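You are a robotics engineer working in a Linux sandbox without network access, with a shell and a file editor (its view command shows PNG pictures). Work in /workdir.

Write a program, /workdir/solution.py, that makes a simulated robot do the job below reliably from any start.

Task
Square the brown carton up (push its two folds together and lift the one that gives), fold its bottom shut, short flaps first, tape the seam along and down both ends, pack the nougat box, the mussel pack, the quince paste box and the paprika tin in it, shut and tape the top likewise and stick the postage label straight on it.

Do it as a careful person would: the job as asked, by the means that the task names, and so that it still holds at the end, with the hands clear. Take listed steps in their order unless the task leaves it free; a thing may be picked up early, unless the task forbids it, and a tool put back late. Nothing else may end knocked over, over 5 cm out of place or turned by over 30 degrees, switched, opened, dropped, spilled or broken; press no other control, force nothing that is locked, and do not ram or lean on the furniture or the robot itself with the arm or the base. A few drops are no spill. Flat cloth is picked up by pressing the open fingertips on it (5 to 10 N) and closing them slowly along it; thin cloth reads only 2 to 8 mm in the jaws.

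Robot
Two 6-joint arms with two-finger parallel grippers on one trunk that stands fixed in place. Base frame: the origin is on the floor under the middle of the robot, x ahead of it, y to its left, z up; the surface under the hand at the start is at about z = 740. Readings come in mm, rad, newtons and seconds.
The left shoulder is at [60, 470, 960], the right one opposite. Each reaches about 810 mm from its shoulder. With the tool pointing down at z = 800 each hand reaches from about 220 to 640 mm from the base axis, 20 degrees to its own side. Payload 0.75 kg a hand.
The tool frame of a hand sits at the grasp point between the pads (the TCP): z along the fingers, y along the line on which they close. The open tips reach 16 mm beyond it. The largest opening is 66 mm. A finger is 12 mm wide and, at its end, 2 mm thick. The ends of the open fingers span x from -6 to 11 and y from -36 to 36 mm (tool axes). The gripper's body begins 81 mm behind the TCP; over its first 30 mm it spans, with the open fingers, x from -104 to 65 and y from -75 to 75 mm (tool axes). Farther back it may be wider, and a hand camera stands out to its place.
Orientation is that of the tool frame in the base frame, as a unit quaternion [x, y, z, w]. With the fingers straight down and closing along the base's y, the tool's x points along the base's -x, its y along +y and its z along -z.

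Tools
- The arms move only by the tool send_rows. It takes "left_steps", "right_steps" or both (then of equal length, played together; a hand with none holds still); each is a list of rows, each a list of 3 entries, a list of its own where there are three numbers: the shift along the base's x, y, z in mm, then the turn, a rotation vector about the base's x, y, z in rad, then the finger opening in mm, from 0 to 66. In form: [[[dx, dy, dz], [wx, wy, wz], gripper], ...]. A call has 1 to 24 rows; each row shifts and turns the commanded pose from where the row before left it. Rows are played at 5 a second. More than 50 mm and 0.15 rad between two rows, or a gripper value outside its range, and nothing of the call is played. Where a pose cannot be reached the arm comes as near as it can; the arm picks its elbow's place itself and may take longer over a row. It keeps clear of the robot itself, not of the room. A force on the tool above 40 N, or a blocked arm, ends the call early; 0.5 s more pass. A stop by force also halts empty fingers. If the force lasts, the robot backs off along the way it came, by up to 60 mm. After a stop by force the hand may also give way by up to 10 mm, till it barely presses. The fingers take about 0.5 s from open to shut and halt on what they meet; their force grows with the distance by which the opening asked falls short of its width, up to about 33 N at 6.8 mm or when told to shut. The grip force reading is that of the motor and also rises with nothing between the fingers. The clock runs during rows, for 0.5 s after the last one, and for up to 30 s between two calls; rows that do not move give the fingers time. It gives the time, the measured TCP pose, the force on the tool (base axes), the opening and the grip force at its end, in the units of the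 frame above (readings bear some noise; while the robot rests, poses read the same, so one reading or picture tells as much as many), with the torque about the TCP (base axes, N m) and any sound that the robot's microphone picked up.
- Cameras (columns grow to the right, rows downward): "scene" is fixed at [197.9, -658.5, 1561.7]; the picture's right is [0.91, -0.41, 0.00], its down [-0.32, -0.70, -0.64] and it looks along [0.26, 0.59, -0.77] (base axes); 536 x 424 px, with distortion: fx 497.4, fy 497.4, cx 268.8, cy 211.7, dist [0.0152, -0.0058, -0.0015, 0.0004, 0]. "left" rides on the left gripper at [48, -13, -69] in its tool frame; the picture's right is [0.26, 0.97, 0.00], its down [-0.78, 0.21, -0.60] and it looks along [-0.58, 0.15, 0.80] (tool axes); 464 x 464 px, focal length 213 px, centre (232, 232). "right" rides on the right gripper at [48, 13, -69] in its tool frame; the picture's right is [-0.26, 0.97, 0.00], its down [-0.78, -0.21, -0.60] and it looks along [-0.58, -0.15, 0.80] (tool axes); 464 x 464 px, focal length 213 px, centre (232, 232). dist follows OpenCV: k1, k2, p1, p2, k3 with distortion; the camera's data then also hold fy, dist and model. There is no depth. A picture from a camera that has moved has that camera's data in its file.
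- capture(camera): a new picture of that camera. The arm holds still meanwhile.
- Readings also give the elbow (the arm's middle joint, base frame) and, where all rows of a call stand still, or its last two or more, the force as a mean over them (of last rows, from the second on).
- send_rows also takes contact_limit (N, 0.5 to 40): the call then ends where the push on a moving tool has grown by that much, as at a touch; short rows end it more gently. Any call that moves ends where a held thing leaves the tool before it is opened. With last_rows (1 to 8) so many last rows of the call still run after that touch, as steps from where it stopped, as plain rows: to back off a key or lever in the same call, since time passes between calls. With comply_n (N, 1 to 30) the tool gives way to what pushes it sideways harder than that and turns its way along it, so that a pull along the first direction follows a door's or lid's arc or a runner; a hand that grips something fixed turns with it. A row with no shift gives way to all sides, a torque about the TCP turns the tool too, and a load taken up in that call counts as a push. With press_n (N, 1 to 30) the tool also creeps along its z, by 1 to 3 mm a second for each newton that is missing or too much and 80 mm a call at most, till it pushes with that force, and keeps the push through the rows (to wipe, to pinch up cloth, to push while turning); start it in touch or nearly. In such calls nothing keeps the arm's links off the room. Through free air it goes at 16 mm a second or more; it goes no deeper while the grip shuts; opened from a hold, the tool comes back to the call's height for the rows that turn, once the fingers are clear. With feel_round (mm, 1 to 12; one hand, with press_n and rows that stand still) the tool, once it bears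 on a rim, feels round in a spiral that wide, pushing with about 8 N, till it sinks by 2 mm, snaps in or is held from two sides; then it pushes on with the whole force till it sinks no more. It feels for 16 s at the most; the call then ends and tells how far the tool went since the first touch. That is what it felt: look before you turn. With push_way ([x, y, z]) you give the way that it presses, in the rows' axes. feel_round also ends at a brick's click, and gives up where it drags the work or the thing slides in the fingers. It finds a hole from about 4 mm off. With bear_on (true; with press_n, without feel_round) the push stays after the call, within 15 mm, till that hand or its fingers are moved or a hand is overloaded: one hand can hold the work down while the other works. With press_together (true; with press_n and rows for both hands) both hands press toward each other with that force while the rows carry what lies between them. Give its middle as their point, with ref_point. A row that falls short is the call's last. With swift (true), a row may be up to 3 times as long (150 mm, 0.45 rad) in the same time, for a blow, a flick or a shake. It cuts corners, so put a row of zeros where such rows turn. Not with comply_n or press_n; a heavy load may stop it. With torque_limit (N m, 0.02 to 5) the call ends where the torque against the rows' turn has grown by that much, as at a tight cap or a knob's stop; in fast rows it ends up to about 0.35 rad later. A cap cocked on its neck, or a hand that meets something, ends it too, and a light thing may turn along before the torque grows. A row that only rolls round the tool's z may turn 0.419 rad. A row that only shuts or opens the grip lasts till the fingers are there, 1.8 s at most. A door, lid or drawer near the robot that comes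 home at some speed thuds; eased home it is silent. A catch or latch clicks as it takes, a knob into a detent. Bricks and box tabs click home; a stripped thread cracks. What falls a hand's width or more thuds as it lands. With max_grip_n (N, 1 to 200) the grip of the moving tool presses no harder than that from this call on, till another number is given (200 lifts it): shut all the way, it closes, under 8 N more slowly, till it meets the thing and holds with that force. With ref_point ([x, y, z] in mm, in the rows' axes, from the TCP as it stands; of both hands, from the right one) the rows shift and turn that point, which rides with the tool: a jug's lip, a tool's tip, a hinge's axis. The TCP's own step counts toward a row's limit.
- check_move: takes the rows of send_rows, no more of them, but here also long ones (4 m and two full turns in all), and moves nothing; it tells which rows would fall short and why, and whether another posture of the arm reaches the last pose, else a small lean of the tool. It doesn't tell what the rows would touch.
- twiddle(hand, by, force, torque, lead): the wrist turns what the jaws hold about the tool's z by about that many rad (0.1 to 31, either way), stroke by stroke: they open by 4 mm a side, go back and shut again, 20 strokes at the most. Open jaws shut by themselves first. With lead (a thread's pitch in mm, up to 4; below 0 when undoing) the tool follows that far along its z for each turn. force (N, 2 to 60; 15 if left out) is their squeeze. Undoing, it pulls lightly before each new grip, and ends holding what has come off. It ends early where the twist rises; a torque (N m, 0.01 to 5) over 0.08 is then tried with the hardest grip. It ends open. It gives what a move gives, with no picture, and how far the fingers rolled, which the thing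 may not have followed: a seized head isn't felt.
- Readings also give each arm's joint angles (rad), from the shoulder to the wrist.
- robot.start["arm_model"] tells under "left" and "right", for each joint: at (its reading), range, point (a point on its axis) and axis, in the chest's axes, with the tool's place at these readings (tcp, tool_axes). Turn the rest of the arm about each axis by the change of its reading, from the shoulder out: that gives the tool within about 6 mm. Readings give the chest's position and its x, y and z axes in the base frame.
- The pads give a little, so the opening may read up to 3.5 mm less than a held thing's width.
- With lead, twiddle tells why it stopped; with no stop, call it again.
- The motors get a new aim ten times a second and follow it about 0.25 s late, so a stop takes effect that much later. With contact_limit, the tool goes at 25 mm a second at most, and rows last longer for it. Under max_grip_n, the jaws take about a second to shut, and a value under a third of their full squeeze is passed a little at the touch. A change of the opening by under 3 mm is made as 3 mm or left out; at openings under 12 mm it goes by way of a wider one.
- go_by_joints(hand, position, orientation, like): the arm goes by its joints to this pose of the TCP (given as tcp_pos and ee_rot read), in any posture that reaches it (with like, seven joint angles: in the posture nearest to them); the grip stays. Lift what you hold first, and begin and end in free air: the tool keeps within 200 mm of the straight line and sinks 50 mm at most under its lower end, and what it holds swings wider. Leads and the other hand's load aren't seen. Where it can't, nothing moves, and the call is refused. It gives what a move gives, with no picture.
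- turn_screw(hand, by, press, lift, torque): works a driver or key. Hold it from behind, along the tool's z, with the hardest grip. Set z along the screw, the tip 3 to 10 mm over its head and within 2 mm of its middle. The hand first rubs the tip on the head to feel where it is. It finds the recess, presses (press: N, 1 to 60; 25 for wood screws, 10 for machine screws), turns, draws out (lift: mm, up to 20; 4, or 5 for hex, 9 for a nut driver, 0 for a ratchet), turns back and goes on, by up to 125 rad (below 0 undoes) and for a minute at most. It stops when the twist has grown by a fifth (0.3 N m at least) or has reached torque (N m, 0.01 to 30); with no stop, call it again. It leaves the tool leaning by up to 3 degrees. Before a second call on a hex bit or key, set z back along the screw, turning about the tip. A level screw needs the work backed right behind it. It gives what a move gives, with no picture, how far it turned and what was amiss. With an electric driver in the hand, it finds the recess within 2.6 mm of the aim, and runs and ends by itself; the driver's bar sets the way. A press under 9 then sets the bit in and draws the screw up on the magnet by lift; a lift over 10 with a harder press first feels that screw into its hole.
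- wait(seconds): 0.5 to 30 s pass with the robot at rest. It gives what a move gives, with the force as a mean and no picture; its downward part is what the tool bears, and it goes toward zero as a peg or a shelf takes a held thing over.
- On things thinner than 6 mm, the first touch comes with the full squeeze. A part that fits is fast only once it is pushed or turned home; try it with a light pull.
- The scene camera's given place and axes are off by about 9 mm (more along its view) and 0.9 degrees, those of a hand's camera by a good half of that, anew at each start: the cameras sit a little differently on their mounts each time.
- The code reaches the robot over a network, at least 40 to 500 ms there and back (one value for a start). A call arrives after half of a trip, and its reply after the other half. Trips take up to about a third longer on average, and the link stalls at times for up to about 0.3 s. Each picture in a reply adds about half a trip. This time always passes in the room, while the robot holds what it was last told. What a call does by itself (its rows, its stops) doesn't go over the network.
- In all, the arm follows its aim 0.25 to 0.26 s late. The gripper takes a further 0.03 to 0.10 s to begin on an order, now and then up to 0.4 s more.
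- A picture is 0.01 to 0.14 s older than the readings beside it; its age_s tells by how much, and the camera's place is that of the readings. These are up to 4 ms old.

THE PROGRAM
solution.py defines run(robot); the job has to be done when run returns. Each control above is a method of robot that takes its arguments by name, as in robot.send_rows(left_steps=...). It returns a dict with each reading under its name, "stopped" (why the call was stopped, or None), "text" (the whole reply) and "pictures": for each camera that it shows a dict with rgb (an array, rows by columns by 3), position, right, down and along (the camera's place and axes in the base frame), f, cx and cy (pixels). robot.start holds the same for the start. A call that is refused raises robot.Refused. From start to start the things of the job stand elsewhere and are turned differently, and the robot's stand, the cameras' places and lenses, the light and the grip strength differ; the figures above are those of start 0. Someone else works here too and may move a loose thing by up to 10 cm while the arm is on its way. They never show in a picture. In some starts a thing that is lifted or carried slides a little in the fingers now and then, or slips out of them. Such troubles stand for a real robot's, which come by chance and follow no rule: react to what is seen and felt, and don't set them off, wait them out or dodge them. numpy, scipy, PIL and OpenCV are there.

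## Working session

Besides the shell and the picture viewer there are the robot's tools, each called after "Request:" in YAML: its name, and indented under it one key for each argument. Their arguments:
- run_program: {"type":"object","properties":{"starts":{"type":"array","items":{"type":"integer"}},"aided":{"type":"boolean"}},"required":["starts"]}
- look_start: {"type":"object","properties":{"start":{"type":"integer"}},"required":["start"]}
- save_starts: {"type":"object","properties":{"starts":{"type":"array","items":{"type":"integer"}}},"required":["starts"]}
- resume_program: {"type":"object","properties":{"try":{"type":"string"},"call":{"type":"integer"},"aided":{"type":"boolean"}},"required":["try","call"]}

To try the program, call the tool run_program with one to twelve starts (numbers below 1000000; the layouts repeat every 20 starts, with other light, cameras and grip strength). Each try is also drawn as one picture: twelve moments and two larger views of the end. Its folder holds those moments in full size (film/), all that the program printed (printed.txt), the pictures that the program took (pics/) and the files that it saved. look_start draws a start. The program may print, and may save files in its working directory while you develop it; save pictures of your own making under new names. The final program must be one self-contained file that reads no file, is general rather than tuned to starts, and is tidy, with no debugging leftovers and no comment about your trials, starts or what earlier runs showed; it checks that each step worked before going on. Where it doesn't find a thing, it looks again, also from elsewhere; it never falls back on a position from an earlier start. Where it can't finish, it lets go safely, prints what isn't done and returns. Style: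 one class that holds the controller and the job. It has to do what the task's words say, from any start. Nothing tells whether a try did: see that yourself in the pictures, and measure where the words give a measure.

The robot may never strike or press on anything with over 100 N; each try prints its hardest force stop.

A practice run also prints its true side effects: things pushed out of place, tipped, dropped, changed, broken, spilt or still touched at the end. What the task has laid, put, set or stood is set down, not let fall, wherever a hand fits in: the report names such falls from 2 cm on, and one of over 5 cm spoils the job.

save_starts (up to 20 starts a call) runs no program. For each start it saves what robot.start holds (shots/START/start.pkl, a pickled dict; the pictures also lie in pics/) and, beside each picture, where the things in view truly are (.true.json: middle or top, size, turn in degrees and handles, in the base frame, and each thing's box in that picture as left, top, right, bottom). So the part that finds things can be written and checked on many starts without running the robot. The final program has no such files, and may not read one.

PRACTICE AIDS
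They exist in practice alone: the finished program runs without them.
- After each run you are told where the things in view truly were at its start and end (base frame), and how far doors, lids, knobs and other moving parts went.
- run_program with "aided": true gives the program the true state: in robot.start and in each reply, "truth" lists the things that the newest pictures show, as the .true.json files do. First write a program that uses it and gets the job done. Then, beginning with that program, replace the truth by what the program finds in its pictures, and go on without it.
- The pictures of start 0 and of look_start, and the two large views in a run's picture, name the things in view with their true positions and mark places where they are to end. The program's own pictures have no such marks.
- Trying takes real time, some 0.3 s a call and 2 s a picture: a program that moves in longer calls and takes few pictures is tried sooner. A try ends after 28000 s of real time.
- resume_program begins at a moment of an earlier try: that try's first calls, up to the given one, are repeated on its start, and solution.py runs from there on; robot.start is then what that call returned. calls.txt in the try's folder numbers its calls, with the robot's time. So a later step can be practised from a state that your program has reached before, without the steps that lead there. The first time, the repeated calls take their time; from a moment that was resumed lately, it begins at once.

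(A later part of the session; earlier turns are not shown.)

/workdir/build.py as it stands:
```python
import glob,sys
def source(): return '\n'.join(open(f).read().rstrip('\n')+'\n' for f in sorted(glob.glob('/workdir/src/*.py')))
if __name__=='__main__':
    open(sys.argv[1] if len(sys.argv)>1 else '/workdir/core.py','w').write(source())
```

```bash
cd /workdir && cat src/70_pack.py src/80_label.py src/90_job.py; cat dev.py stub_dev.py
```

```text
    # ------------------------------------------------------------------ packing

    def plan_spread(self, carton):
        """Each hand bends a long flap outward, so that a hand fits in."""
        strokes = []
        for hand, index in long_sides(carton).items():
            inward, start = SIDE[hand] * lid(carton)[2], np.clip(carton.flaps[TOP, index], -30, 25)
            rot, tilt, _, roll = tool_options([15, 22, 30, 38, 46], heading(inward) + np.arange(-75, 76, 15))
            across = np.degrees(np.arctan2(rot[..., 2] @ inward, -rot[:, 2, 2]))
            pos = [on_flap(flap(carton, TOP, index, angle), -1, rot)
                   for angle in np.r_[start + 15, start + 15, np.linspace(start, -95, 7)]]
            pos = [pos[0] + 50 * Z, *pos[1:], pos[-1] + 60 * Z - 15 * inward, pos[-1] + 110 * Z]
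            cost = np.where(across < 39, (tilt + across) / 20 + 2 * (roll == 0), np.inf)
            strokes.append(self.choose(hand, np.stack(pos, 1), rot[:, None], cost, 12, 0, opening=0,
                                       ignore=(f"carton flap {TOP}{index}",), beside=strokes and strokes[0]))
        return strokes

    def spread(self):
        strokes = self.plan_spread(self.carton)
        self.set_about(*strokes)
        self.trace(strokes, [1], 20)
        self.trace(strokes, range(2, 9), 10)
        self.call("wait", seconds=3)
        self.believe(folded(self.carton, TOP, {FRONT: -52, BACK: -52}))
        self.trace(strokes, [9, 10], 15)
        self.see_carton(loose=[TOP])

    def size_of(self, name):
        return 2 * self.things[name].shape.boxes[0].half

    def plan_move(self, hand, name, place, grips, there=None, turning=None, heights=()):
        """Takes a thing at its place by one of some grips, and sets it down there, turned so, from some heights."""
        path = [(there + (turning @ grips.held_pos[..., None])[..., 0] + height, turning @ grips.held_rot) for height in heights]
        if place is not None:
            path = [(placed(grips.pos, place) + z * Z, spin(Z, place[3]) @ grips.rot) for z in (85, 25, 0, 15, 70)] + path
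        width = self.size_of(name)[1]
        stroke = self.choose(hand, *stacked(path), grips.cost, 12, -4, leap=[4] * (len(path) > 5),
                             opening=min(width + 10, OPEN), touch=(name, "table", "board", f"carton flap {BOTTOM}"))
        return changed(stroke, grip=picked(grips, stroke.index), opening=min(width + 22, OPEN))

    def plan_pack(self, carton, name, hand, place=None):
        """Things at the ends go in leaning about their inner lower edge, to keep the hand off the short flaps."""
        (_, ahead, left), size, way = lid(carton), self.size_of(name), np.sign(SLOTS[name][0])
        grips = box_grips(size, [-16, -8, 0, 8, 16], [-16, -8, 0, 8, 16])
        i, lean, yaw = grid(np.arange(len(grips.pos)), [12, 16, 20, 24] if way else [0], [0, 180])
        leaning, half = spin(left, -way * lean), way * size[1] / 2 * ahead
        return self.plan_move(hand, name, place, changed(picked(grips, i), cost=grips.cost[i] + lean / 8),
                              self.slot(carton, name)[:3] - half + leaning @ half,
                              leaning @ spin(Z, heading(left) + yaw),
                              [z * Z - way * inward * ahead for z, inward in ((195, 8), (110, 8), (30, 4), (0, 0))])

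    def plan_relay(self, hand, name, spot=None):
        """Takes a thing however it can be reached, to set it down at a spot."""
        size, place = self.size_of(name), self.things[name].place
        grips = box_grips(size, np.arange(-48, 49, 12), vec(-0.2, 0, 0.2) * size[0], np.arange(-20, 21, 10), [-16, 0, 16])
        if spot is None:
            return self.plan_move(hand, name, place, grips)
        i, yaw = grid(np.arange(len(grips.pos)), [0, 180])
        return self.plan_move(hand, name, place, picked(grips, i), spot[:3], spin(Z, spot[3] + yaw), np.outer([70, 35, 12, -3], Z))

    def slot(self, carton, name):
        """The place for a thing in the carton: its own, or where that is too small for it, on top of what is there."""
        (_, ahead, left), size = lid(carton), self.size_of(name)
        along, aside = SLOTS[name]
        aside = np.sign(aside) * min(abs(aside), (WIDTH - size[0]) / 2 - 4)
        place = vec(*(carton.pos + along * ahead + aside * left)[:2], self.table + 2 * BOARD, heading(left))
        footprint = placed(plane(*np.outer(size[:2], np.linspace(-0.46, 0.46, 7)), 10).reshape(-1, 3), place)
        for b in self.inside.values():
            if box_distance(b, (footprint - carton.pos) @ carton.rot).min() < 0 and not along:
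                return vec(*(carton.pos + np.clip(carton.rot @ b.centre @ left, -30, 30) * left)[:2],
                           place[2] + 2 * b.half[2], place[3])
        return place

    def meeting_spots(self):
        """Spots of the table where the left hand could leave a thing for the right one, and how bad each is."""
        points = plane(np.arange(max(self.table_edge + 45, 240), 560, 15), np.arange(-260, 260, 15), self.table).reshape(-1, 3)
        bad = sum(np.maximum(norm((points - shoulder(hand))[:, :2]) - reach, 0) / 15
                  for hand, reach in (("left", 610), ("right", 560)))
        for height, wanted in ((20, 80), (70, 80), (110, 110), (150, 110)):
            room = [box_distance(b, points + height * Z) for name, b in self.world.items()
                    if not name.startswith(("table", "board"))]
            bad = bad + np.maximum(wanted - np.min(room, 0), 0) / 15
        rim = np.abs(self.on_board(points))
        return points, bad + np.maximum(35 - rim, 0) / 3

    def on_board(self, points):
        """How far points lie within the rim of the goods' board, seen from above."""
        board = self.world["board of goods"]
        return -box_distance(changed(board, half=board.half + 1000 * Z), points)

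    def best_spot(self, name, points, bad, strain):
        """The place of least strain where a thing lies flat and free at one of the less bad points, or None."""
        edges = self.things[name].shape.edges[:, :3]
        i, yaw = grid(np.argsort(bad)[:200], np.arange(0, 180, 15))
        places = np.column_stack([points[i], yaw])
        within = self.on_board(placed(edges, places))
        places[:, 2] += TRAY * (within.min(-1) > 0)
        good = ((within.min(-1) > 0) | (within.max(-1) < -8)) & (self.room_for(placed(edges, places) + 20 * Z) > 17)
        found = []
        for count, place in enumerate(places[good][np.argsort((bad[i] + 2 * self.rng.random(len(i)))[good])][:200]):
            if count > 25 and found:
                break
            with suppress(RuntimeError):
                found.append((strain(place), count, place))
        return min(found)[2] if found else None

    def meeting_spot(self, hand, name):
        """The place where a hand best leaves a thing for the right one to pack, or None."""
        return self.best_spot(name, *self.meeting_spots(), lambda place: (
            self.plan_pack(self.carton, name, "right", place).strain + self.plan_relay(hand, name, place).strain))

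    def parking_spot(self, hand, name, due):
        """A place on the board where a thing is well away from the one that is due, or None."""
        points = self.meeting_spots()[0]
        points = points[self.on_board(points) > 20]
        return self.best_spot(name, points, -norm(points - self.things[due].place[:3]) / 20,
                              lambda place: self.plan_relay(hand, name, place).strain)

    def move_good(self, name, plan, place):
        stroke, size = self.approach(name, plan), self.size_of(name)
        hand, grip = stroke.hand, stroke.grip
        self.grasp(name, stroke, size[1], 15, fill(box((size[2] / 2 * Z - grip.held_pos) @ grip.held_rot, size, grip.held_rot.T), 12))
        self.travel(hand, stroke.q[5], pace=0.8)
        for j, step in ((6, 20), (7, 12)):
            self.trace([stroke], [j], step)
            self.settle(hand)
        self.trace([stroke], [8], 6)
        self.let_go(hand, min(size[1] + 10, OPEN))
        self.note(name, self.things[name].shape, place)
        self.trace([stroke], [7, 6, 5], 15)
        if self.spot(name, [self.snapshot(hand)]) is None:
            self.find_again(name)

    def easiest(self, plan):
        """The stroke of the hand that can best carry out a plan, or None."""
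        strokes = []
        for hand in SIDE:
            with suppress(RuntimeError):
                strokes.append(plan(hand))
        return min(strokes, key=lambda stroke: stroke.strain, default=None)

    def relay(self, name, find_spot):
        """Moves a thing to a spot outside the carton; tells whether there was a way to."""
        taking = self.easiest(lambda hand: self.plan_relay(hand, name))
        spot = find_spot(taking.hand, name) if taking else None
        if spot is not None:
            self.move_good(name, lambda: self.plan_relay(taking.hand, name, spot), spot)
        return spot is not None

    def pack_next(self):
        """Takes a thing to the carton, or to where the hand that reaches into the carton can take it.

        The things for the carton's ends go in first; one that is not yet due is moved only to make way.
        """
        waiting = [name for name in GOODS if name not in self.inside]
        due = [name for name in waiting if SLOTS[name][0]] or waiting
        for name in due:
            def plan(hand):
                return self.plan_pack(self.carton, name, hand, self.things[name].place)

            packing = self.easiest(plan)
            if (not packing or (packing.strain > 12 and name not in self.passed)) and self.relay(name, self.meeting_spot):
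                self.passed.add(name)
                return
            if packing:
                self.move_good(name, lambda: plan(packing.hand), self.slot(self.carton, name))
                self.see_carton(loose=[TOP], hands=[packing.hand])
                return
        others = set(waiting) - self.parked - {due[0]}
        for name in sorted(others, key=lambda other: norm(self.things[other].place[:2] - self.things[due[0]].place[:2])):
            if self.relay(name, lambda hand, name: self.parking_spot(hand, name, due[0])):
                self.parked.add(name)
                return
        raise RuntimeError(f"no hand can take the {due[0]}")

    def pack(self):
        def whole_plan(carton):
            strokes = [self.plan_pack(carton, name, "right") for name in list(GOODS)[:2]]
            return strokes + [Record(strain=2 * self.meeting_spots()[1].min())]

        for _ in range(3):
            if self.carton.flaps[TOP, [FRONT, BACK]].max() > -30:
                self.bring(self.plan_spread, self.carry, (380, -150, -20))
                self.attempt(self.spread)
        if not self.inside:
            self.bring(whole_plan, self.carry, (380, -280, -10), (35, 70, 15))
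        for _ in range(24):
            self.attempt(self.pack_next)
            for name in GOODS:
                if name not in self.inside and self.within(self.things[name].place):
                    b, carton = self.world.pop(name), self.carton
                    self.inside[name] = box((b.centre - carton.pos) @ carton.rot, 2 * b.half, carton.rot.T @ b.rot)
            self.imagine(self.carton)
            if len(self.inside) == len(GOODS):
                return
        raise RuntimeError("not all things are in the carton")
    # ------------------------------------------------------------------ labelling

    def plan_label(self, carton):
        """Pinches a corner of the label's free end and lays it lengthwise on a long flap, hanging end first."""
        (top, ahead, left), place = lid(carton), self.things["label"].place
        azimuth, roll, yaw, along, steeper = grid([-75, -65, -55, -45, 45, 55, 65, 75], [0, 180], [0, 180],
                                                  [-32, -16, 0, 16, 32], [0, 7, 14])
        taking, laying = (frame(tilted(65 - part * steeper, azimuth), y=Z) @ spin(Z, roll) for part in (0, 1))
        side, back = np.outer(-np.sign(azimuth), Y), -unit(taking[..., 2] * [1, 1, 0])
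        corner = (13 - LABEL[0] / 2) * X + (LABEL[1] / 2 - 15) * side
        path = [(placed(corner - taking @ TIP + off, place), spin(Z, place[3]) @ taking) for off in
                (60 * back + 35 * Z, 32 * back, 0, 10 * Z - 15 * X, 130 * Z - 30 * X)]
        turning = spin(Z, heading(ahead) + yaw)
        middle = top + (turning @ (31 * side + np.outer(along, X))[..., None])[..., 0]
        offs = [z * Z - inward * unit(corner) for z, inward in ((120, 16), (85, 16), (65, 16), (45, 10), (25, 4), (10, 1), (0, 0))]
        path += [(middle + 3 * Z + (turning @ (corner - laying @ TIP + off)[..., None])[..., 0], turning @ laying)
                 for off in offs + [35 * back + 2 * Z, 65 * back + 60 * Z]]
        cost = (75 - np.abs(azimuth)) / 10 + np.abs(along) / 12 + steeper / 4
        stroke = self.easiest(lambda hand: self.choose(hand, *stacked(path), cost, 8, -5, leap=[4], opening=20,
                                                       ignore=("label",), touch=("carton",)))
        if not stroke:
            raise RuntimeError("no hand can take the label to the carton")
        return changed(stroke, opening=26, place=vec(*middle[stroke.index], heading(ahead) + yaw[stroke.index]))

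    def lay_label(self):
        stroke = self.approach("label", lambda: self.plan_label(self.carton))
        hand, (place, rot) = stroke.hand, (self.things["label"].place, stroke.rot[2])
        hanging = box((place[:3] - 35 * Z - stroke.pos[2]) @ rot, (90, LABEL[1], 70), rot.T @ spin(Z, place[3]))
        self.grasp("label", stroke, 0, 200, fill(hanging, 20))
        self.travel(hand, stroke.q[5], pace=0.4)
        self.settle(hand)
        self.trace([stroke], range(6, 12), 6)
        self.let_go(hand, 12)
        self.trace([stroke], [12], 5)
        self.trace([stroke], [13])
        self.things["label"] = Record(shape=label_shape("card"), place=stroke.place)
        self.see_carton()
        self.find_again("label")

    def plan_dab(self):
        """A fingertip presses the label down spot by spot, from its middle outward."""
        place = self.things["label"].place
        marks = [(x, y, z) for x in (0, 24, 48, -24, -48) for y in (0, -28, 28) for z in (12, 0)]
        points = placed(np.array([(0, 0, 70)] + marks + [(0, 0, 70)], float), place)
        rot, tilt, _, _ = tool_options([10, 25, 40], place[3] + vec(-90, 90))
        pos = np.stack([touching(point, Z, rot) for point in points], 1)
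        return self.choose("right", pos, rot[:, None], tilt / 20, opening=0, touch=("carton", "label"))

    def dab(self):
        stroke = self.plan_dab()
        self.begin(stroke)
        for j in range(1, len(stroke.pos) - 1, 2):
            self.trace([stroke], [j])
            self.trace([stroke], [j + 1], 6, pushes={"right": -4 * Z})
            self.trace([stroke], [j], pushes={"right": np.zeros(3)})
        self.trace([stroke], [-1])
        self.see_carton()
        self.find_again("label")

    def labelled(self):
        off = np.abs((self.things["label"].place[:3] - self.carton.pos) @ self.carton.rot[:, ::2])
        return (off < (HALF_LONG, HALF_WIDE)).all()

    def stick_label(self):
        for _ in range(4):
            if not self.labelled():
                self.bring(lambda carton: [self.plan_label(carton)], self.drag, (370, -130, -10), (35, 60, 15), 5)
                self.attempt(self.lay_label)
        if not self.labelled():
            raise RuntimeError("the label is not on the carton")
        self.attempt(self.dab)
        if abs(wrap(self.things["label"].place[3] - heading(lid(self.carton)[1]), 180)) > 8:
            raise RuntimeError("the label sits askew")
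    # ------------------------------------------------------------------ the job

    def steps(self):
        return {"looking over the table": self.survey,
                "squaring the carton up": self.square_up,
                "shutting and taping its bottom": lambda: self.shut(BOTTOM),
                "turning it over": self.turn_over,
                "packing it": self.pack,
                "shutting and taping its top": lambda: self.shut(TOP),
                "sticking the label on": self.stick_label}

    def work(self):
        steps = self.steps()
        try:
            for name in list(steps):
                steps[name]()
                del steps[name]
        except self.troubles as trouble:
            print(f"Stopped, as {trouble}. Not done: {', '.join(steps)}.")
        self.free_hands()
        for hand in SIDE:
            with suppress(*self.troubles):
                self.rest(hand)


def run(robot):
    Packer(robot).work()
import sys, glob, pickle, time, traceback, os, copy
sys.path.insert(0,'/workdir')
import build
_src=build.source(); _core='/workdir/v/core_%x.py'%(__import__('zlib').crc32(_src.encode()))
if not os.path.exists(_core): open(_core,'w').write(_src)
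exec(compile(_src,_core,'exec'))
np.set_printoptions(suppress=True,precision=2,linewidth=200)
_log=None
def say(*a):
    global _log
    if _log is None: _log=open('log.txt','w')
    print(*a,file=_log,flush=True)
I=lambda v:' '.join('%.0f'%x for x in np.ravel(v))
def carton_truth(truth,old=None):
    T={t['name'].replace('brown carton ',''):t for t in truth}
    ths=[T[n]['now'] if n[0] in 'lr' else 180-T[n]['now'] for n in T if n.endswith(' wall')]
    if not ths and old is None: return None
    th=ths[0] if ths else old.angle; e=vec(np.cos(np.radians(th)),0,np.sin(np.radians(th))); m=vec(e[2],0,-e[0])
    C={'front':-72.5*e-1.85*Z,'back':72.5*e+1.85*Z,'left':-105*X-1.85*m,'right':105*X+1.85*m}
    P,Q=[],[]
    for n,t in T.items():
        w=n.split()
        if n=='brown carton': P.append(C['front']);Q.append(t['centre'])
        elif n.endswith(' wall'): P.append(C[w[0]]);Q.append(t['centre'])
        elif n.endswith(' flap'): P.append(C[w[0]]+Y*(48.5 if w[0] in('front','back') else 45)*(1 if w[1]=='top' else -1));Q.append(t['pivot'])
    P,Q=np.array(P),np.array(Q,float)
    if len(P)<3: return None
    R=Rotation.align_vectors(Q-Q.mean(0),P-P.mean(0))[0].as_matrix(); c=Q.mean(0)-R@P.mean(0)
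    F=np.zeros((2,4)) if old is None else old.flaps.copy(); seen=np.zeros((2,4),bool)
    for n,t in T.items():
        if n.endswith(' flap'): ij=int(n.split()[1]=='top'),'frbl'.index(n[0]); F[ij]=t['now']; seen[ij]=True
    return Record(pos=c,rot=R,angle=th,flaps=F,seen=seen,res=np.abs(P@R.T+c-Q).max())
TN={'label':'postage label','gun':'red tape gun'}
def kstr(k): return 'c %s yaw %.1f up %s th %.0f fl %s | %s'%(I(k.pos),heading(k.rot[:,0]),I(k.rot[2]*100),k.angle,I(k.flaps[0]),I(k.flaps[1]))
def slim(v): return changed(v,tone=None,edges=None,clear=np.packbits(v.clear>0.5))
def fat(v,white):
    v=changed(v,clear=np.unpackbits(v.clear)[:v.rgb.shape[0]*v.rgb.shape[1]].reshape(v.rgb.shape[:2]).astype('f')); v.tone=(tones(v.rgb)-white[v.camera][0])*white[v.camera][1]; v.edges=edge_fields(v); return v
class Dev(Packer):
    verbose=False; depth=0
    def __init__(s,robot):
        s.n=0; s.truth={}; s.fresh=[]; s.T=np.eye(3),np.zeros(3); s.done=[]; s.k=None; s.npic=0
        Packer.__init__(s,robot); st=robot.start
        if st['t']>0:
            for f in sorted(glob.glob('/workdir/runs/*/ck_%.2f.pkl'%st['t']))[::-1]:
                d=pickle.load(open(f,'rb'))
                if all(np.allclose(d['now'][h+'_tcp_pos'],st[h+'_tcp_pos'],atol=.5) for h in SIDE):
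                    d.pop('now'); s.__dict__.update(d); s.sealed=set(s.sealed); s.taped|=s.sealed; s.fix(); say('loaded',f); break
            else: print('NO CHECKPOINT'); raise SystemExit
    def fix(s):
        s.passed=set(s.passed)
        if isinstance(s.inside,list):
            k=s.carton; s.inside={n:box((s.world['carton with '+n].centre-k.pos)@k.rot,2*s.world['carton with '+n].half,k.rot.T@s.world['carton with '+n].rot) for n in s.inside}
    def ck(s,name=''):
        s.call('wait',seconds=.5)
        d={k:v for k,v in s.__dict__.items() if k not in('robot','troubles','verbose','depth','until')}
        pickle.dump(d,open('ck_%.2f.pkl'%s.now['t'],'wb')); say('CK',name,'call',s.n,'t %.0f'%s.now['t'])
    def call(s,name,**kw):
        try: r=Packer.call(s,name,**kw)
        except s.robot.Refused as e: say('  REFUSED',name,e); raise
        s.n+=1
        if name=='capture':
            s.fresh=[t for t in s.fresh if t['t']>s.now['t']-25]+[dict(t,t=s.now['t']) for t in r.get('truth',[])]
            for t in r.get('truth',[]): s.truth[t['name']]=t
        if r.get('stopped'): say('  [%d] STOPPED'%s.n,r['stopped'][:140])
        for k in r:
            if 'out of reach' in k or ('heard' in k and str(r[k]).replace('rip','').strip(', ')): say('  [%d] !'%s.n,k[:30],r[k])
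        return r
    def rep(s,*hs,tag=''):
        out=[]
        for h in hs:
            p,R=s.pose(h); pc,Rc=s.goal(h)
            out.append(f"{h[0]} {I(p)} e {I(p-pc)} F {I(s.now[h+'_force'])}"+(f" gap {s.gap(h)}" if s.grip[h]<66 else ''))
        say(f"    [{s.n}]",tag,' | '.join(out),str(s.now.get('heard','')))
    def follow(s,paths,*a,**k):
        Packer.follow(s,paths,*a,**k)
        if s.verbose and sys._getframe(1).f_code.co_name not in('pass_through','settle'): s.rep(*paths,tag=where())
    def mine(s,p): return s.T[0]@vec(*p)+s.T[1]
    def true_carton(s):
        last=max([t['t'] for t in s.fresh]+[0]); k=carton_truth([t for t in s.fresh if t['t']>=last-12],s.k)
        if k is None: return None
        s.k=k; return changed(k,pos=s.mine(k.pos),rot=s.T[0]@k.rot)
    def state(s,tag=''):
        s.call('capture',camera='scene'); k=s.true_carton(); say('    ',tag,'true',k and kstr(k)); return k
    def centre(s,n):
        t=s.things[n]; return t.place[:3]+(t.shape.boxes[0].centre if n in GOODS else 0)
    def align(s):
        ns=[n for n in s.things if TN.get(n,n) in s.truth]; k=carton_truth(list(s.truth.values()))
        if not ns: return
        P=np.array([s.truth[TN.get(n,n)]['centre'] for n in ns]+[k.pos]); Q=np.array([s.centre(n) for n in ns]+[s.carton.pos])
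        R=Rotation.align_vectors((Q-Q.mean(0))*[1,1,0],(P-P.mean(0))*[1,1,0])[0].as_matrix(); t=Q.mean(0)-R@P.mean(0); t[2]=s.table-TABLE; s.T=R,t
        say('frame: yaw %.1f shift at centre'%heading(R[:,0]),I(s.mine((400,-150,740))-(400,-150,740)),'res',[I(r) for r in P@R.T+t-Q],'edge %.0f'%s.table_edge,[n for n in('leaflet','basin') if n not in s.world])
    def map_table(s,views):
        Packer.map_table(s,views); s.align(); say('offsets',[np.degrees(s.offset[h]) for h in SIDE],kstr(s.carton))
    def match_carton(s,guesses,views,**f):
        t0=time.process_time(); k=Packer.match_carton(s,guesses,views,**f); t=s.true_carton()
        pickle.dump(dict(guesses=guesses,views=[slim(v) for v in views],f=f,white=s.white,true=t,fit=k,table=s.table,world=s.world),open('fit_%04d.pkl'%s.n,'wb'))
        say('   [%d] fit %.2f'%(s.n,k.score),kstr(k),'(%s, %.0f s)'%(''.join(v.camera[0] for v in views),time.process_time()-t0))
        if t: say('         true   ',kstr(t),' err',I(k.pos-t.pos),'%.1f'%wrap(heading(k.rot[:,0])-heading(t.rot[:,0]),360))
        return k
    def place_flat(s,fit):
        Packer.place_flat(s,fit); t=s.true_carton(); say('   flat e %.2f c %.2f'%(fit.edge,fit.colour),kstr(s.carton),'| true',t and kstr(t))
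    def spot(s,n,views,*a):
        old=s.things[n]; r=Packer.spot(s,n,views,*a); t=s.truth.get(TN.get(n,n)); f=refine(s.things[n].shape,s.things[n].place,views,first=3)
        pickle.dump(dict(name=n,thing=old,views=[slim(v) for v in views],white=s.white,true=t and dict(t,mine=s.mine(t['centre'])),table=s.table,world=s.world),open('spot_%04d.pkl'%s.n,'wb'))
        say('   [%d] spot'%s.n,n,'moved',r and '%.1f'%r,'e %.2f c %.2f'%(f.edge,f.colour),I(s.things[n].place),*(['err',I(s.centre(n)-s.mine(t['centre'])),'%.1f'%wrap(s.things[n].place[3]-t['yaw']-heading(s.T[0][:,0]),90),'tilt',t['tilt']] if t else [])); return r
    def move_good(s,n,plan,place): say('   move',n,I(s.things[n].place),'->',I(place)); return Packer.move_good(s,n,plan,place)
    def tape_cover(s):
        r=Packer.tape_cover(s); say('   tape cover',np.array(r)); return r
    def best_place(s,plan,usual,spread):
        t0=time.process_time(); pl,l=Packer.best_place(s,plan,usual,spread); k=put_at(s.carton,*pl)
        say('  place',I(k.pos[:2]),'%.0f'%wrap(heading(k.rot[:,0]),180),'strain %.1f'%l,'now',I(s.carton.pos[:2]),'%.0f'%wrap(heading(s.carton.rot[:,0]),180),'strain %.1f'%s.strain(plan,s.carton),'(%.0f s)'%(time.process_time()-t0)); return pl,l
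    def attempt(s,step,*a):
        name=step.__name__+' '+' '.join(str(x) if not isinstance(x,Record) else I(x.pos[:2]) for x in a)
        s.ck(name)
        if getattr(s,'until',None) and s.until(s,name): raise SystemExit
        def logged(*a):
            try: step(*a)
            except s.troubles as e: s.fails=getattr(s,'fails',0)+1; say('  FAILED',name,':',e,'@',' < '.join('%s:%d'%(f.name,f.lineno) for f in traceback.extract_tb(e.__traceback__)[::-1][:5] if 'core' in f.filename)); raise
        logged.__name__=step.__name__
        return Packer.attempt(s,logged,*a)
    def steps(s):
        def wrapped(n,f):
            def g():
                say('==',n,'t %.0f'%s.now['t'])
                try: f()
                except s.troubles as e: say('GAVE UP',e,'@',' < '.join('%s:%d'%(f.name,f.lineno) for f in traceback.extract_tb(e.__traceback__)[::-1][:6] if 'core' in f.filename)); raise
                s.done.append(n)
            return g
        return {n:wrapped(n,f) for n,f in Packer.steps(s).items() if n not in s.done}
def where():
    f=sys._getframe(1)
    while f and f.f_code.co_name in('follow','glide','trace','shift','press','set_grip','roll_to','where'): f=f.f_back
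    return '%s:%d'%(f.f_code.co_name,f.f_lineno)
def why(d,h,q,opening=None,touch=(),ignore=()):
    c,r,soft=d.balls(h,q,opening); out=[]
    for n,b in d.world.items():
        if n.startswith(tuple(ignore)): continue
        f=soft if n.startswith(tuple(touch)) else 0; D=box_distance(b,c[...,f:,:])-r[f:]; j,m=np.unravel_index(D.argmin(),D.shape)
        p,R=forward(h,q[j]); out.append((D.min(),n,j,I((c[j,m+f]-p)@R)))
    return '; '.join('%s %.0f @%d (%s)'%(n,x,j,l) for x,n,j,l in sorted(out)[:2])
def go(robot,until=None,verbose=True,**kw):
    d=Dev(robot); d.until=until; d.verbose=verbose; d.__dict__.update(kw)
    try: d.work()
    except SystemExit: pass
    except Exception: say(traceback.format_exc()); print(traceback.format_exc()[-300:])
    say('end t %.0f calls %d'%(d.now['t'],d.n)); return d
def choose_dev(s,hand,pos,rot,cost=0.0,want=20.0,least=3.0,leap=(),opening=OPEN,touch=(),ignore=(),beside=None):
    st=[];f=sys._getframe(1)
    while f and len(st)<8: st.append(f.f_code.co_name); f=f.f_back
    talk=getattr(s,'talk',True) and not set(st)&{'strain','reach_toward','best_spot','peek','easiest'} and st[3:4]!=['pack_good'] or getattr(s,'talk',0)==2
    try: b=Packer.choose(s,hand,pos,rot,cost,want,least,leap,opening,touch,ignore,beside)
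    except RuntimeError:
        if talk:
            try: b=Packer.choose(s,hand,pos,rot,cost,want,-200,leap,opening,touch,ignore); say('   no option',hand,sys._getframe(1).f_code.co_name,why(s,hand,b.q,opening,touch,ignore))
            except RuntimeError:
                P,R=np.broadcast_arrays(np.asarray(pos,float)[...,None],rot); q=np.concatenate([inverse(hand,P[...,0],R,f) for f in(0,1)]); r=q-s.offset[hand]
                say('   no option',hand,sys._getframe(1).f_code.co_name,'of',len(q),'reach',(q[...,2]>ELBOW_BEND+.43).sum(0),'limits',((np.minimum(r-LOW,HIGH-r).min(-1)>.05)&(np.abs(r[...,4])>.2)&(q[...,2]>ELBOW_BEND+.43)).sum(0))
        raise
    if talk and s.clearance(hand,b.q,opening,touch,ignore+('arm',)).min()<min(want,10)-5: say('   tight',hand,sys._getframe(1).f_code.co_name,why(s,hand,b.q,opening,touch,ignore))
    return b
Dev.choose=choose_dev
exec(open('/workdir/dev.py').read())
def run(robot): go(robot,until=lambda s,n:getattr(s,'fails',0)>=4 or s.now['t']>1900)
```

```bash
cd /workdir && cat ed.py lg.sh x_tape.py x_var.py; W=190 ./lg.sh 100_start111 v | sed -n '/CK seal/,$p' | head -90
```

```text
def sub(f,a,b,n=1):
    f=f if '.' in f else __import__('glob').glob('/workdir/src/%s*'%f)[0]
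    s=open(f).read(); assert a in s,(f,a); assert n==0 or s.count(a)==1,('ambiguous',f,a); open(f,'w').write(s.replace(a,b))
def between_(f,a,b,new):
    f=f if '.' in f else __import__('glob').glob('/workdir/src/%s*'%f)[0]
    s=open(f).read(); i=s.index(a); j=s.index(b,i+1) if b else len(s); open(f,'w').write(s[:i]+new+s[j:])
#!/bin/bash
# compact log: lg.sh RUN [v]  (v: with motion lines)
R=$(ls -d /workdir/runs/$1* | head -1)
if [ "$2" = v ]; then cat $R/log.txt; else grep -v '^    \[' $R/log.txt; fi | sed -e 's/up [-0-9]* [-0-9]* [-0-9]* //' -e 's/^ *true  *c [-0-9]* [-0-9]* [-0-9]* yaw [-0-9.]* /   T /' | awk '/^   T /{printf " ##%s\n",$0;p=0;next}{if(p)printf "\n";printf "%s",$0;p=1}END{print ""}' | cut -c1-${W:-230}
exec(open('/workdir/dev.py').read())
def probe(d,*marks,pic=True,**k):
    v=d.verbose; d.verbose=False
    h=d.roll_to(*marks,**k); top,ahead,left=lid(d.carton); F=np.column_stack([ahead,left,Z])
    enc=(d.tip('right')-top)@F; line='%-16s enc %s F %s gap %.1f'%(I(marks[-1]),I(enc),I(vec(*d.now['right_force'])@F),d.gap('right'))
    if pic:
        r=d.call('capture',camera='scene'); t={x['name']:x for x in r['truth']}.get('red tape gun')
        if t:
            top2,a2,l2=lid(d.k0); F2=np.column_stack([a2,l2,Z]); c=(d.mine(t['centre'])-top2)@F2; w=unit(c-(d.mine(t['handles'][0])-top2)@F2)
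            side=unit(np.cross(w,-Y)); side=side*np.sign(np.cross(w,side)@-Y); x=np.cos(.185)*w-np.sin(.185)*side; y=np.sin(.185)*w+np.cos(.185)*side
            line+=' | true %s lean %.0f side %.1f'%(I(c+141.5*x-50.5*y),np.degrees(np.arctan2(x[0],-x[2])),np.degrees(np.arcsin(w[1])))
    say('  ',line,h); d.verbose=v; return h
def to_corner(d):
    hold=d.fold_and_hold(); d.take_gun(); d.k0=d.state(); edge=HALF_LONG; top,ahead,_=lid(d.carton); self=d
    self.begin(self.plan_tape(self.carton), busy=("left",))
    self.roll_to((edge + 30, -60, 0), step=20); self.settle("right")
    self.roll_to((edge + 14, -60, 0), (edge - 15, -50, 0), step=4)
    self.roll_to((edge - 15, 8, 0), (edge - 15, 16, 2))
    for above in (24, 30, 36, 42):
        self.roll_to((edge - 20, above, 4), step=4)
        if (self.tip("right") - top) @ ahead < edge - 15 and self.gap("right") < 22.4: break
    self.roll_to((edge - 30, above, 6)); self.roll_to((edge - 32, 9, 8), step=4, push=6); self.roll_to((30, 9, 15), step=12)
    self.press({"left": np.zeros(3)}, 2); self.trace([hold], [15, 16, 17], 12); self.press({"left": -ANCHOR * Z}, 3)
    return hold
def finish(d,hold):
    d.shift("right", vec(-10, 0, 110)); d.press({"left": np.zeros(3)}, 2); d.trace([hold], [18]); d.put_back('right'); d.tape_cover()
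def run(robot):
    d=Dev(robot); d.verbose=False
    try:
        hold=to_corner(d); e=HALF_LONG; P=lambda *m,**k:probe(d,*m,**k); exec(open('/workdir/x_var.py').read()); finish(d,hold)
    except Exception: say(traceback.format_exc())
P((-10, 9, 28), (-40, 9, 42), (18 - e, 9, 58), step=12, push=5)
P((-e,9,61),step=5,push=1); P((-e-18,9,61),(-e-18,-9,61),step=5,push=0); P((-e-4,-9,61),step=4); P((6-e,-9,61),step=4); d.call('capture',camera='left')
for m in [(6-e,-20,61),(6-e,-33,61),(6-e,-46,61)]: P(m)
d.call('capture',camera='left')
for m in [(10-e,-46,54),(10-e,-46,48),(-e-35,-40,40)]: P(m)
d.state()
CK seal  call 296 t 597
   [303] fit 0.34 c 411 -229 859 yaw -20.5 th 88 fl 0 93 -3 87 | 0 0 0 0 (lrs, 0 s) ##   T th 87 fl 0 91 -1 93 | 0 0 1 -0  err -1 1 0 0.6
    [304] fold_and_hold:1959 l 445 -122 958 e -1 -0 -1 F -11 13 1 gap 0.0 | r 371 -334 966 e 0 -1 0 F 2 -1 4 gap 0.0 
    [305] fold_and_hold:1960 l 418 -196 920 e -1 -1 3 F -9 14 8 gap 0.0 | r 399 -261 924 e 2 -0 3 F 4 -0 11 gap 0.0 
    [306] fold_and_hold:1961 r 398 -260 923 e 1 1 2 F 2 2 21 gap 0.0 
    [307] fold_and_hold:1962 l 358 -213 920 e 2 1 -1 F 3 -2 6 gap 0.0 
    [308] fold_and_hold:1963 l 353 -215 920 e -3 0 -2 F 4 -7 23 gap 0.0 | r 398 -260 923 e 1 1 2 F -5 0 8 gap 0.0 
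    [309] fold_and_hold:1965 r 382 -300 1009 e -1 -2 -2 F -1 1 -7 gap 0.0 
   [312] fit 0.32 c 409 -228 859 yaw -23.2 th 90 fl 87 90 87 90 | 0 0 0 0 (rs, 1 s) ##   T th 87 fl 90 91 89 95 | 2 0 -0 -0  err -2 2 0 -1.2
   [315] fit 0.41 c 408 -228 859 yaw -22.9 th 90 fl 87 90 87 90 | 0 0 0 0 (rsrs, 1 s) ##   T th 87 fl 90 91 89 95 | 2 0 -0 -0  err -3 2 0 -0.9
   [317] spot gun moved 2.8 e 0.64 c 0.55 495 -474 775 -5 err -0 1 0 -0.9 tilt 0
    [318] approach:1455 r 438 -488 805 e -1 -1 -1 F -8 1 3 gap 59.6 
    [322] grasp:1475 r 443 -486 764 e 1 1 -2 F -5 2 6 gap 59.6 
    [323] grasp:1479 r 444 -487 764 e 2 -0 -2 F -5 1 5 gap 22.0 
    [324] grasp:1486 r 438 -486 779 e -4 1 -7 F 7 -0 -17 gap 21.8 
    [325] grasp:1487 r 438 -488 877 e -4 -1 -9 F 10 1 -13 gap 21.8 
    [328] lay_tape:2011 r 568 -287 1036 e -1 -1 -10 F 19 2 -2 gap 21.8 
    [331] lay_tape:2013 r 531 -273 1053 e 3 -5 -3 F 20 0 -2 gap 23.0 
    [332] lay_tape:2014 r 522 -267 1117 e 1 -1 -3 F 17 2 3 gap 23.1 rip
    [333] lay_tape:2016 r 510 -260 1123 e -0 1 -6 F 16 3 2 gap 21.8 
    [334] lay_tape:2019 r 495 -254 1123 e -0 1 -7 F 15 3 2 gap 21.8 
    [335] lay_tape:2020 r 484 -251 1121 e -3 0 6 F 10 3 11 gap 21.8 rip
    [336] lay_tape:2021 r 420 -226 1119 e -2 -2 5 F 10 1 12 gap 21.8 rip, rip
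    [337] lay_tape:2023 l 354 -215 920 e -2 -1 -1 F -7 13 7 gap 0.0 
    [338] lay_tape:2024 l 381 -148 921 e 1 1 -1 F -0 -4 4 gap 0.0 
    [339] lay_tape:2025 l 381 -148 920 e 1 1 -1 F 9 -13 23 gap 0.0 
    [340] lay_tape:2026 r 191 -129 1041 e -1 -2 -8 F 4 -8 -2 gap 22.5 rip, rip, rip
    [341] lay_tape:2027 r 169 -119 1035 e -0 -2 -6 F 3 -8 -3 gap 22.5 
    [342] lay_tape:2028 r 151 -111 1015 e -2 -1 -7 F -2 2 0 gap 21.8 
  [343] ! heard snap, rip
    [343] lay_tape:2029 r 171 -119 1017 e -5 1 -5 F -10 11 -5 gap 22.5 snap, rip
    [344] lay_tape:2030 r 186 -126 1041 e -1 -2 -8 F 1 1 -11 gap 22.8 rip
  [345] ! heard snap
    [345] lay_tape:2031 r 176 -126 1149 e -1 -1 -9 F 2 2 -10 gap 22.8 snap
    [346] lay_tape:2032 l 381 -146 920 e 1 3 -1 F -2 4 6 gap 0.0 
    [347] lay_tape:2033 l 391 -122 981 e 1 1 -0 F 8 -13 -4 gap 0.0 
    [351] put_back:1503 r 438 -487 780 e -4 -0 -5 F -8 -0 0 gap 21.8 
    [354] put_back:1505 r 445 -487 765 e 3 0 3 F -7 -2 7 gap 21.8 
    [355] let_go:1491 r 448 -486 766 e 6 1 3 F -4 1 2 gap 59.8 
    [356] put_back:1508 r 434 -487 865 e 2 -1 -0 F 8 2 -7 gap 59.8 
   [361] fit 0.40 c 409 -228 859 yaw -22.6 th 90 fl 90 90 90 90 | 0 0 0 0 (lrs, 0 s) ##   T th 87 fl 90 91 90 93 | 2 0 -0 -0  err -2 2 0 -0.7
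   tape cover [1.   1.   0.83 0.67]
  FAILED seal  : the tape does not reach down both ends @ seal:2063
   [371] fit 0.35 c 410 -227 859 yaw -22.3 th 90 fl 90 90 90 90 | 0 0 0 0 (lrs, 1 s) ##   T th 87 fl 90 91 90 93 | 2 0 0 -0  err -2 3 0 -0.4
CK seal  call 372 t 742
   [380] fit 0.28 c 411 -231 859 yaw -23.6 th 90 fl 90 90 90 90 | 0 0 0 0 (lrs, 1 s) ##   T th 87 fl 90 91 90 93 | 2 0 0 -0  err 0 -1 0 -1.7
    [381] fold_and_hold:1959 l 423 -172 953 e -2 -0 -3 F -12 16 2 gap 0.0 | r 389 -278 959 e 0 -1 -1 F 2 -2 5 gap 0.0 
    [382] fold_and_hold:1960 l 415 -191 920 e -1 0 3 F -8 12 10 gap 0.0 | r 400 -256 928 e 3 2 6 F 3 -1 15 gap 0.0 
    [383] fold_and_hold:1961 r 400 -256 928 e 3 2 6 F 7 0 28 gap 0.0 
    [384] fold_and_hold:1962 l 353 -210 920 e -1 -0 -2 F -0 1 7 gap 0.0 
    [385] fold_and_hold:1963 l 352 -210 920 e -2 0 -2 F 10 -15 23 gap 0.0 | r 399 -256 928 e 3 2 6 F -3 -0 13 gap 0.0 
    [386] fold_and_hold:1965 r 381 -296 1009 e -1 -1 -3 F 0 1 -7 gap 0.0 
   [389] fit 0.33 c 409 -226 859 yaw -22.8 th 90 fl 90 90 90 90 | 0 0 0 0 (rs, 0 s) ##   T th 87 fl 90 91 90 93 | 1 0 2 -0  err -3 3 0 -0.7
   [392] spot gun moved 14.1 e 0.66 c 0.59 502 -468 775 1 err -1 1 0 -0.2 tilt 0
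   [396] spot gun moved 0.9 e 0.65 c 0.53 502 -468 775 0 err -1 1 0 -0.7 tilt 0
    [397] approach:1455 r 447 -487 805 e -1 -1 -1 F -7 -2 4 gap 60.1 
    [398] grasp:1475 r 450 -487 764 e -0 -1 -2 F -6 -1 8 gap 60.1 
    [399] grasp:1479 r 451 -486 764 e 1 0 -2 F -5 -2 6 gap 21.8 
    [400] grasp:1486 r 446 -485 778 e -4 1 -8 F 7 -2 -17 gap 21.8 
    [401] grasp:1487 r 447 -487 877 e -3 -1 -9 F 9 2 -12 gap 21.8 
    [404] lay_tape:2011 r 569 -285 1035 e -1 -1 -11 F 19 2 -1 gap 21.8 
    [408] lay_tape:2013 r 532 -272 1055 e 3 -5 -1 F 21 1 -2 gap 22.8 
    [409] lay_tape:2014 r 522 -263 1119 e -1 0 -2 F 14 2 2 gap 22.0 rip
    [410] lay_tape:2016 r 511 -258 1123 e -1 0 -6 F 17 3 2 gap 21.8 
    [411] lay_tape:2019 r 496 -252 1123 e -0 0 -6 F 15 3 1 gap 21.8 
    [412] lay_tape:2020 r 485 -249 1120 e -3 -0 5 F 11 2 11 gap 21.8 rip
    [413] lay_tape:2021 r 421 -224 1118 e -2 -3 4 F 8 2 12 gap 21.8 rip
    [414] lay_tape:2023 l 352 -210 920 e -3 0 -1 F -8 13 7 gap 0.0 
    [415] lay_tape:2024 l 383 -144 920 e 1 1 -1 F 1 -4 4 gap 0.0 
    [416] lay_tape:2025 l 382 -143 920 e 1 2 -2 F 9 -11 23 gap 0.0 
    [417] lay_tape:2026 r 193 -127 1041 e -1 -2 -7 F 3 -9 -0 gap 22.5 rip, rip, rip
    [418] lay_tape:2027 r 170 -117 1035 e -1 -1 -6 F 3 -8 -3 gap 22.5 
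    [419] lay_tape:2028 r 152 -111 1015 e -2 -2 -7 F -1 1 1 gap 21.8 
  [420] ! heard snap, rip
    [420] lay_tape:2029 r 171 -117 1017 e -6 1 -5 F -9 11 -4 gap 22.3 snap, rip
    [421] lay_tape:2030 r 187 -125 1040 e -2 -2 -8 F 2 1 -12 gap 22.8 rip
  [422] ! heard snap
    [422] lay_tape:2031 r 177 -124 1150 e -2 -1 -9 F 2 0 -11 gap 22.8 snap
    [423] lay_tape:2032 l 382 -143 920 e 1 2 -1 F -4 6 6 gap 0.0 
    [424] lay_tape:2033 l 393 -118 980 e 1 1 -2 F 7 -10 -5 gap 0.0 
    [428] put_back:1503 r 448 -487 783 e -2 -0 -3 F -8 0 2 gap 21.8 
    [432] put_back:1505 r 453 -485 768 e 3 1 5 F -9 -1 14 gap 21.8 
    [433] let_go:1491 r 452 -485 765 e 2 2 2 F -5 2 7 gap 59.9 
    [434] put_back:1508 r 440 -487 865 e 0 -0 -1 F 8 1 -6 gap 59.9 
   [439] fit 0.40 c 409 -227 859 yaw -22.5 th 90 fl 90 90 90 90 | 0 0 0 0 (lrs, 0 s) ##   T th 87 fl 90 91 90 92 | 1 0 2 -0  err -2 2 0 -0.6
   tape cover [1.   1.   0.83 0.67]
  FAILED seal  : the tape does not reach down both ends @ seal:2063
   [449] fit 0.35 c 410 -226 859 yaw -22.7 th 90 fl 90 90 90 90 | 0 0 0 0 (lrs, 1 s) ##   T th 87 fl 90 91 90 92 | 1 0 1 -0  err -2 3 0 -0.8
CK seal  call 450 t 900
end t 900 calls 450
```

```bash
cd /workdir && ls runs/100_start111/pics | tail -30; cat mont.py; ls runs | tail -12
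```

```text
409_left.json
409_left.png
410_right.json
410_right.png
411_scene.json
411_scene.png
419_right.json
419_right.png
420_scene.json
420_scene.png
423_right.json
423_right.png
427_right.json
427_right.png
469_left.json
469_left.png
471_right.json
471_right.png
472_scene.json
472_scene.png
474_right.json
474_right.png
477_right.json
477_right.png
479_left.json
479_left.png
481_right.json
481_right.png
482_scene.json
482_scene.png
import sys, cv2, numpy as np
def mont(files, out, cols=3, scale=1.0, labels=True):
    ims=[]
    for f in files:
        im=cv2.imread(f) if isinstance(f,str) else f
        im=cv2.resize(im,None,fx=scale,fy=scale,interpolation=cv2.INTER_CUBIC if scale>1 else cv2.INTER_AREA)
        if labels and isinstance(f,str):
            cv2.putText(im,'/'.join(f.split('/')[-3:]).replace('/pics',''),(3,14),0,0.45,(0,255,255),1)
        ims.append(im)
    h=max(i.shape[0] for i in ims); w=max(i.shape[1] for i in ims)
    rows=(len(ims)+cols-1)//cols
    M=np.zeros((rows*h,cols*w,3),np.uint8)
    for k,i in enumerate(ims):
        M[k//cols*h:k//cols*h+i.shape[0],k%cols*w:k%cols*w+i.shape[1]]=i
    cv2.imwrite(out,M)
if __name__=='__main__':
    mont(sys.argv[4:],sys.argv[1],int(sys.argv[2]),float(sys.argv[3]))
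096_start107
096_start108
096_start109
097_start104
098_start100
099_start100
100_start102
100_start103
100_start105
100_start107
100_start109
100_start111
```

```bash
cd /workdir && python3 mont.py v/a.png 2 1.5 runs/100_start111/pics/{423,427}_right.png runs/100_start111/pics/{474,477}_right.png; ls runs/100_start111/pics | tr '\n' ' ' | tail -c 900
```

```text
24_scene.png 330_left.json 330_left.png 331_right.json 331_right.png 332_scene.json 332_scene.png 340_right.json 340_right.png 341_scene.json 341_scene.png 343_right.json 343_right.png 344_scene.json 344_scene.png 346_right.json 346_right.png 389_left.json 389_left.png 391_right.json 391_right.png 392_scene.json 392_scene.png 394_right.json 394_right.png 397_right.json 397_right.png 399_left.json 399_left.png 401_right.json 401_right.png 402_scene.json 402_scene.png 409_left.json 409_left.png 410_right.json 410_right.png 411_scene.json 411_scene.png 419_right.json 419_right.png 420_scene.json 420_scene.png 423_right.json 423_right.png 427_right.json 427_right.png 469_left.json 469_left.png 471_right.json 471_right.png 472_scene.json 472_scene.png 474_right.json 474_right.png 477_right.json 477_right.png 479_left.json 479_left.png 481_right.json 481_right.png 482_scene.json 482_scene.png 
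```

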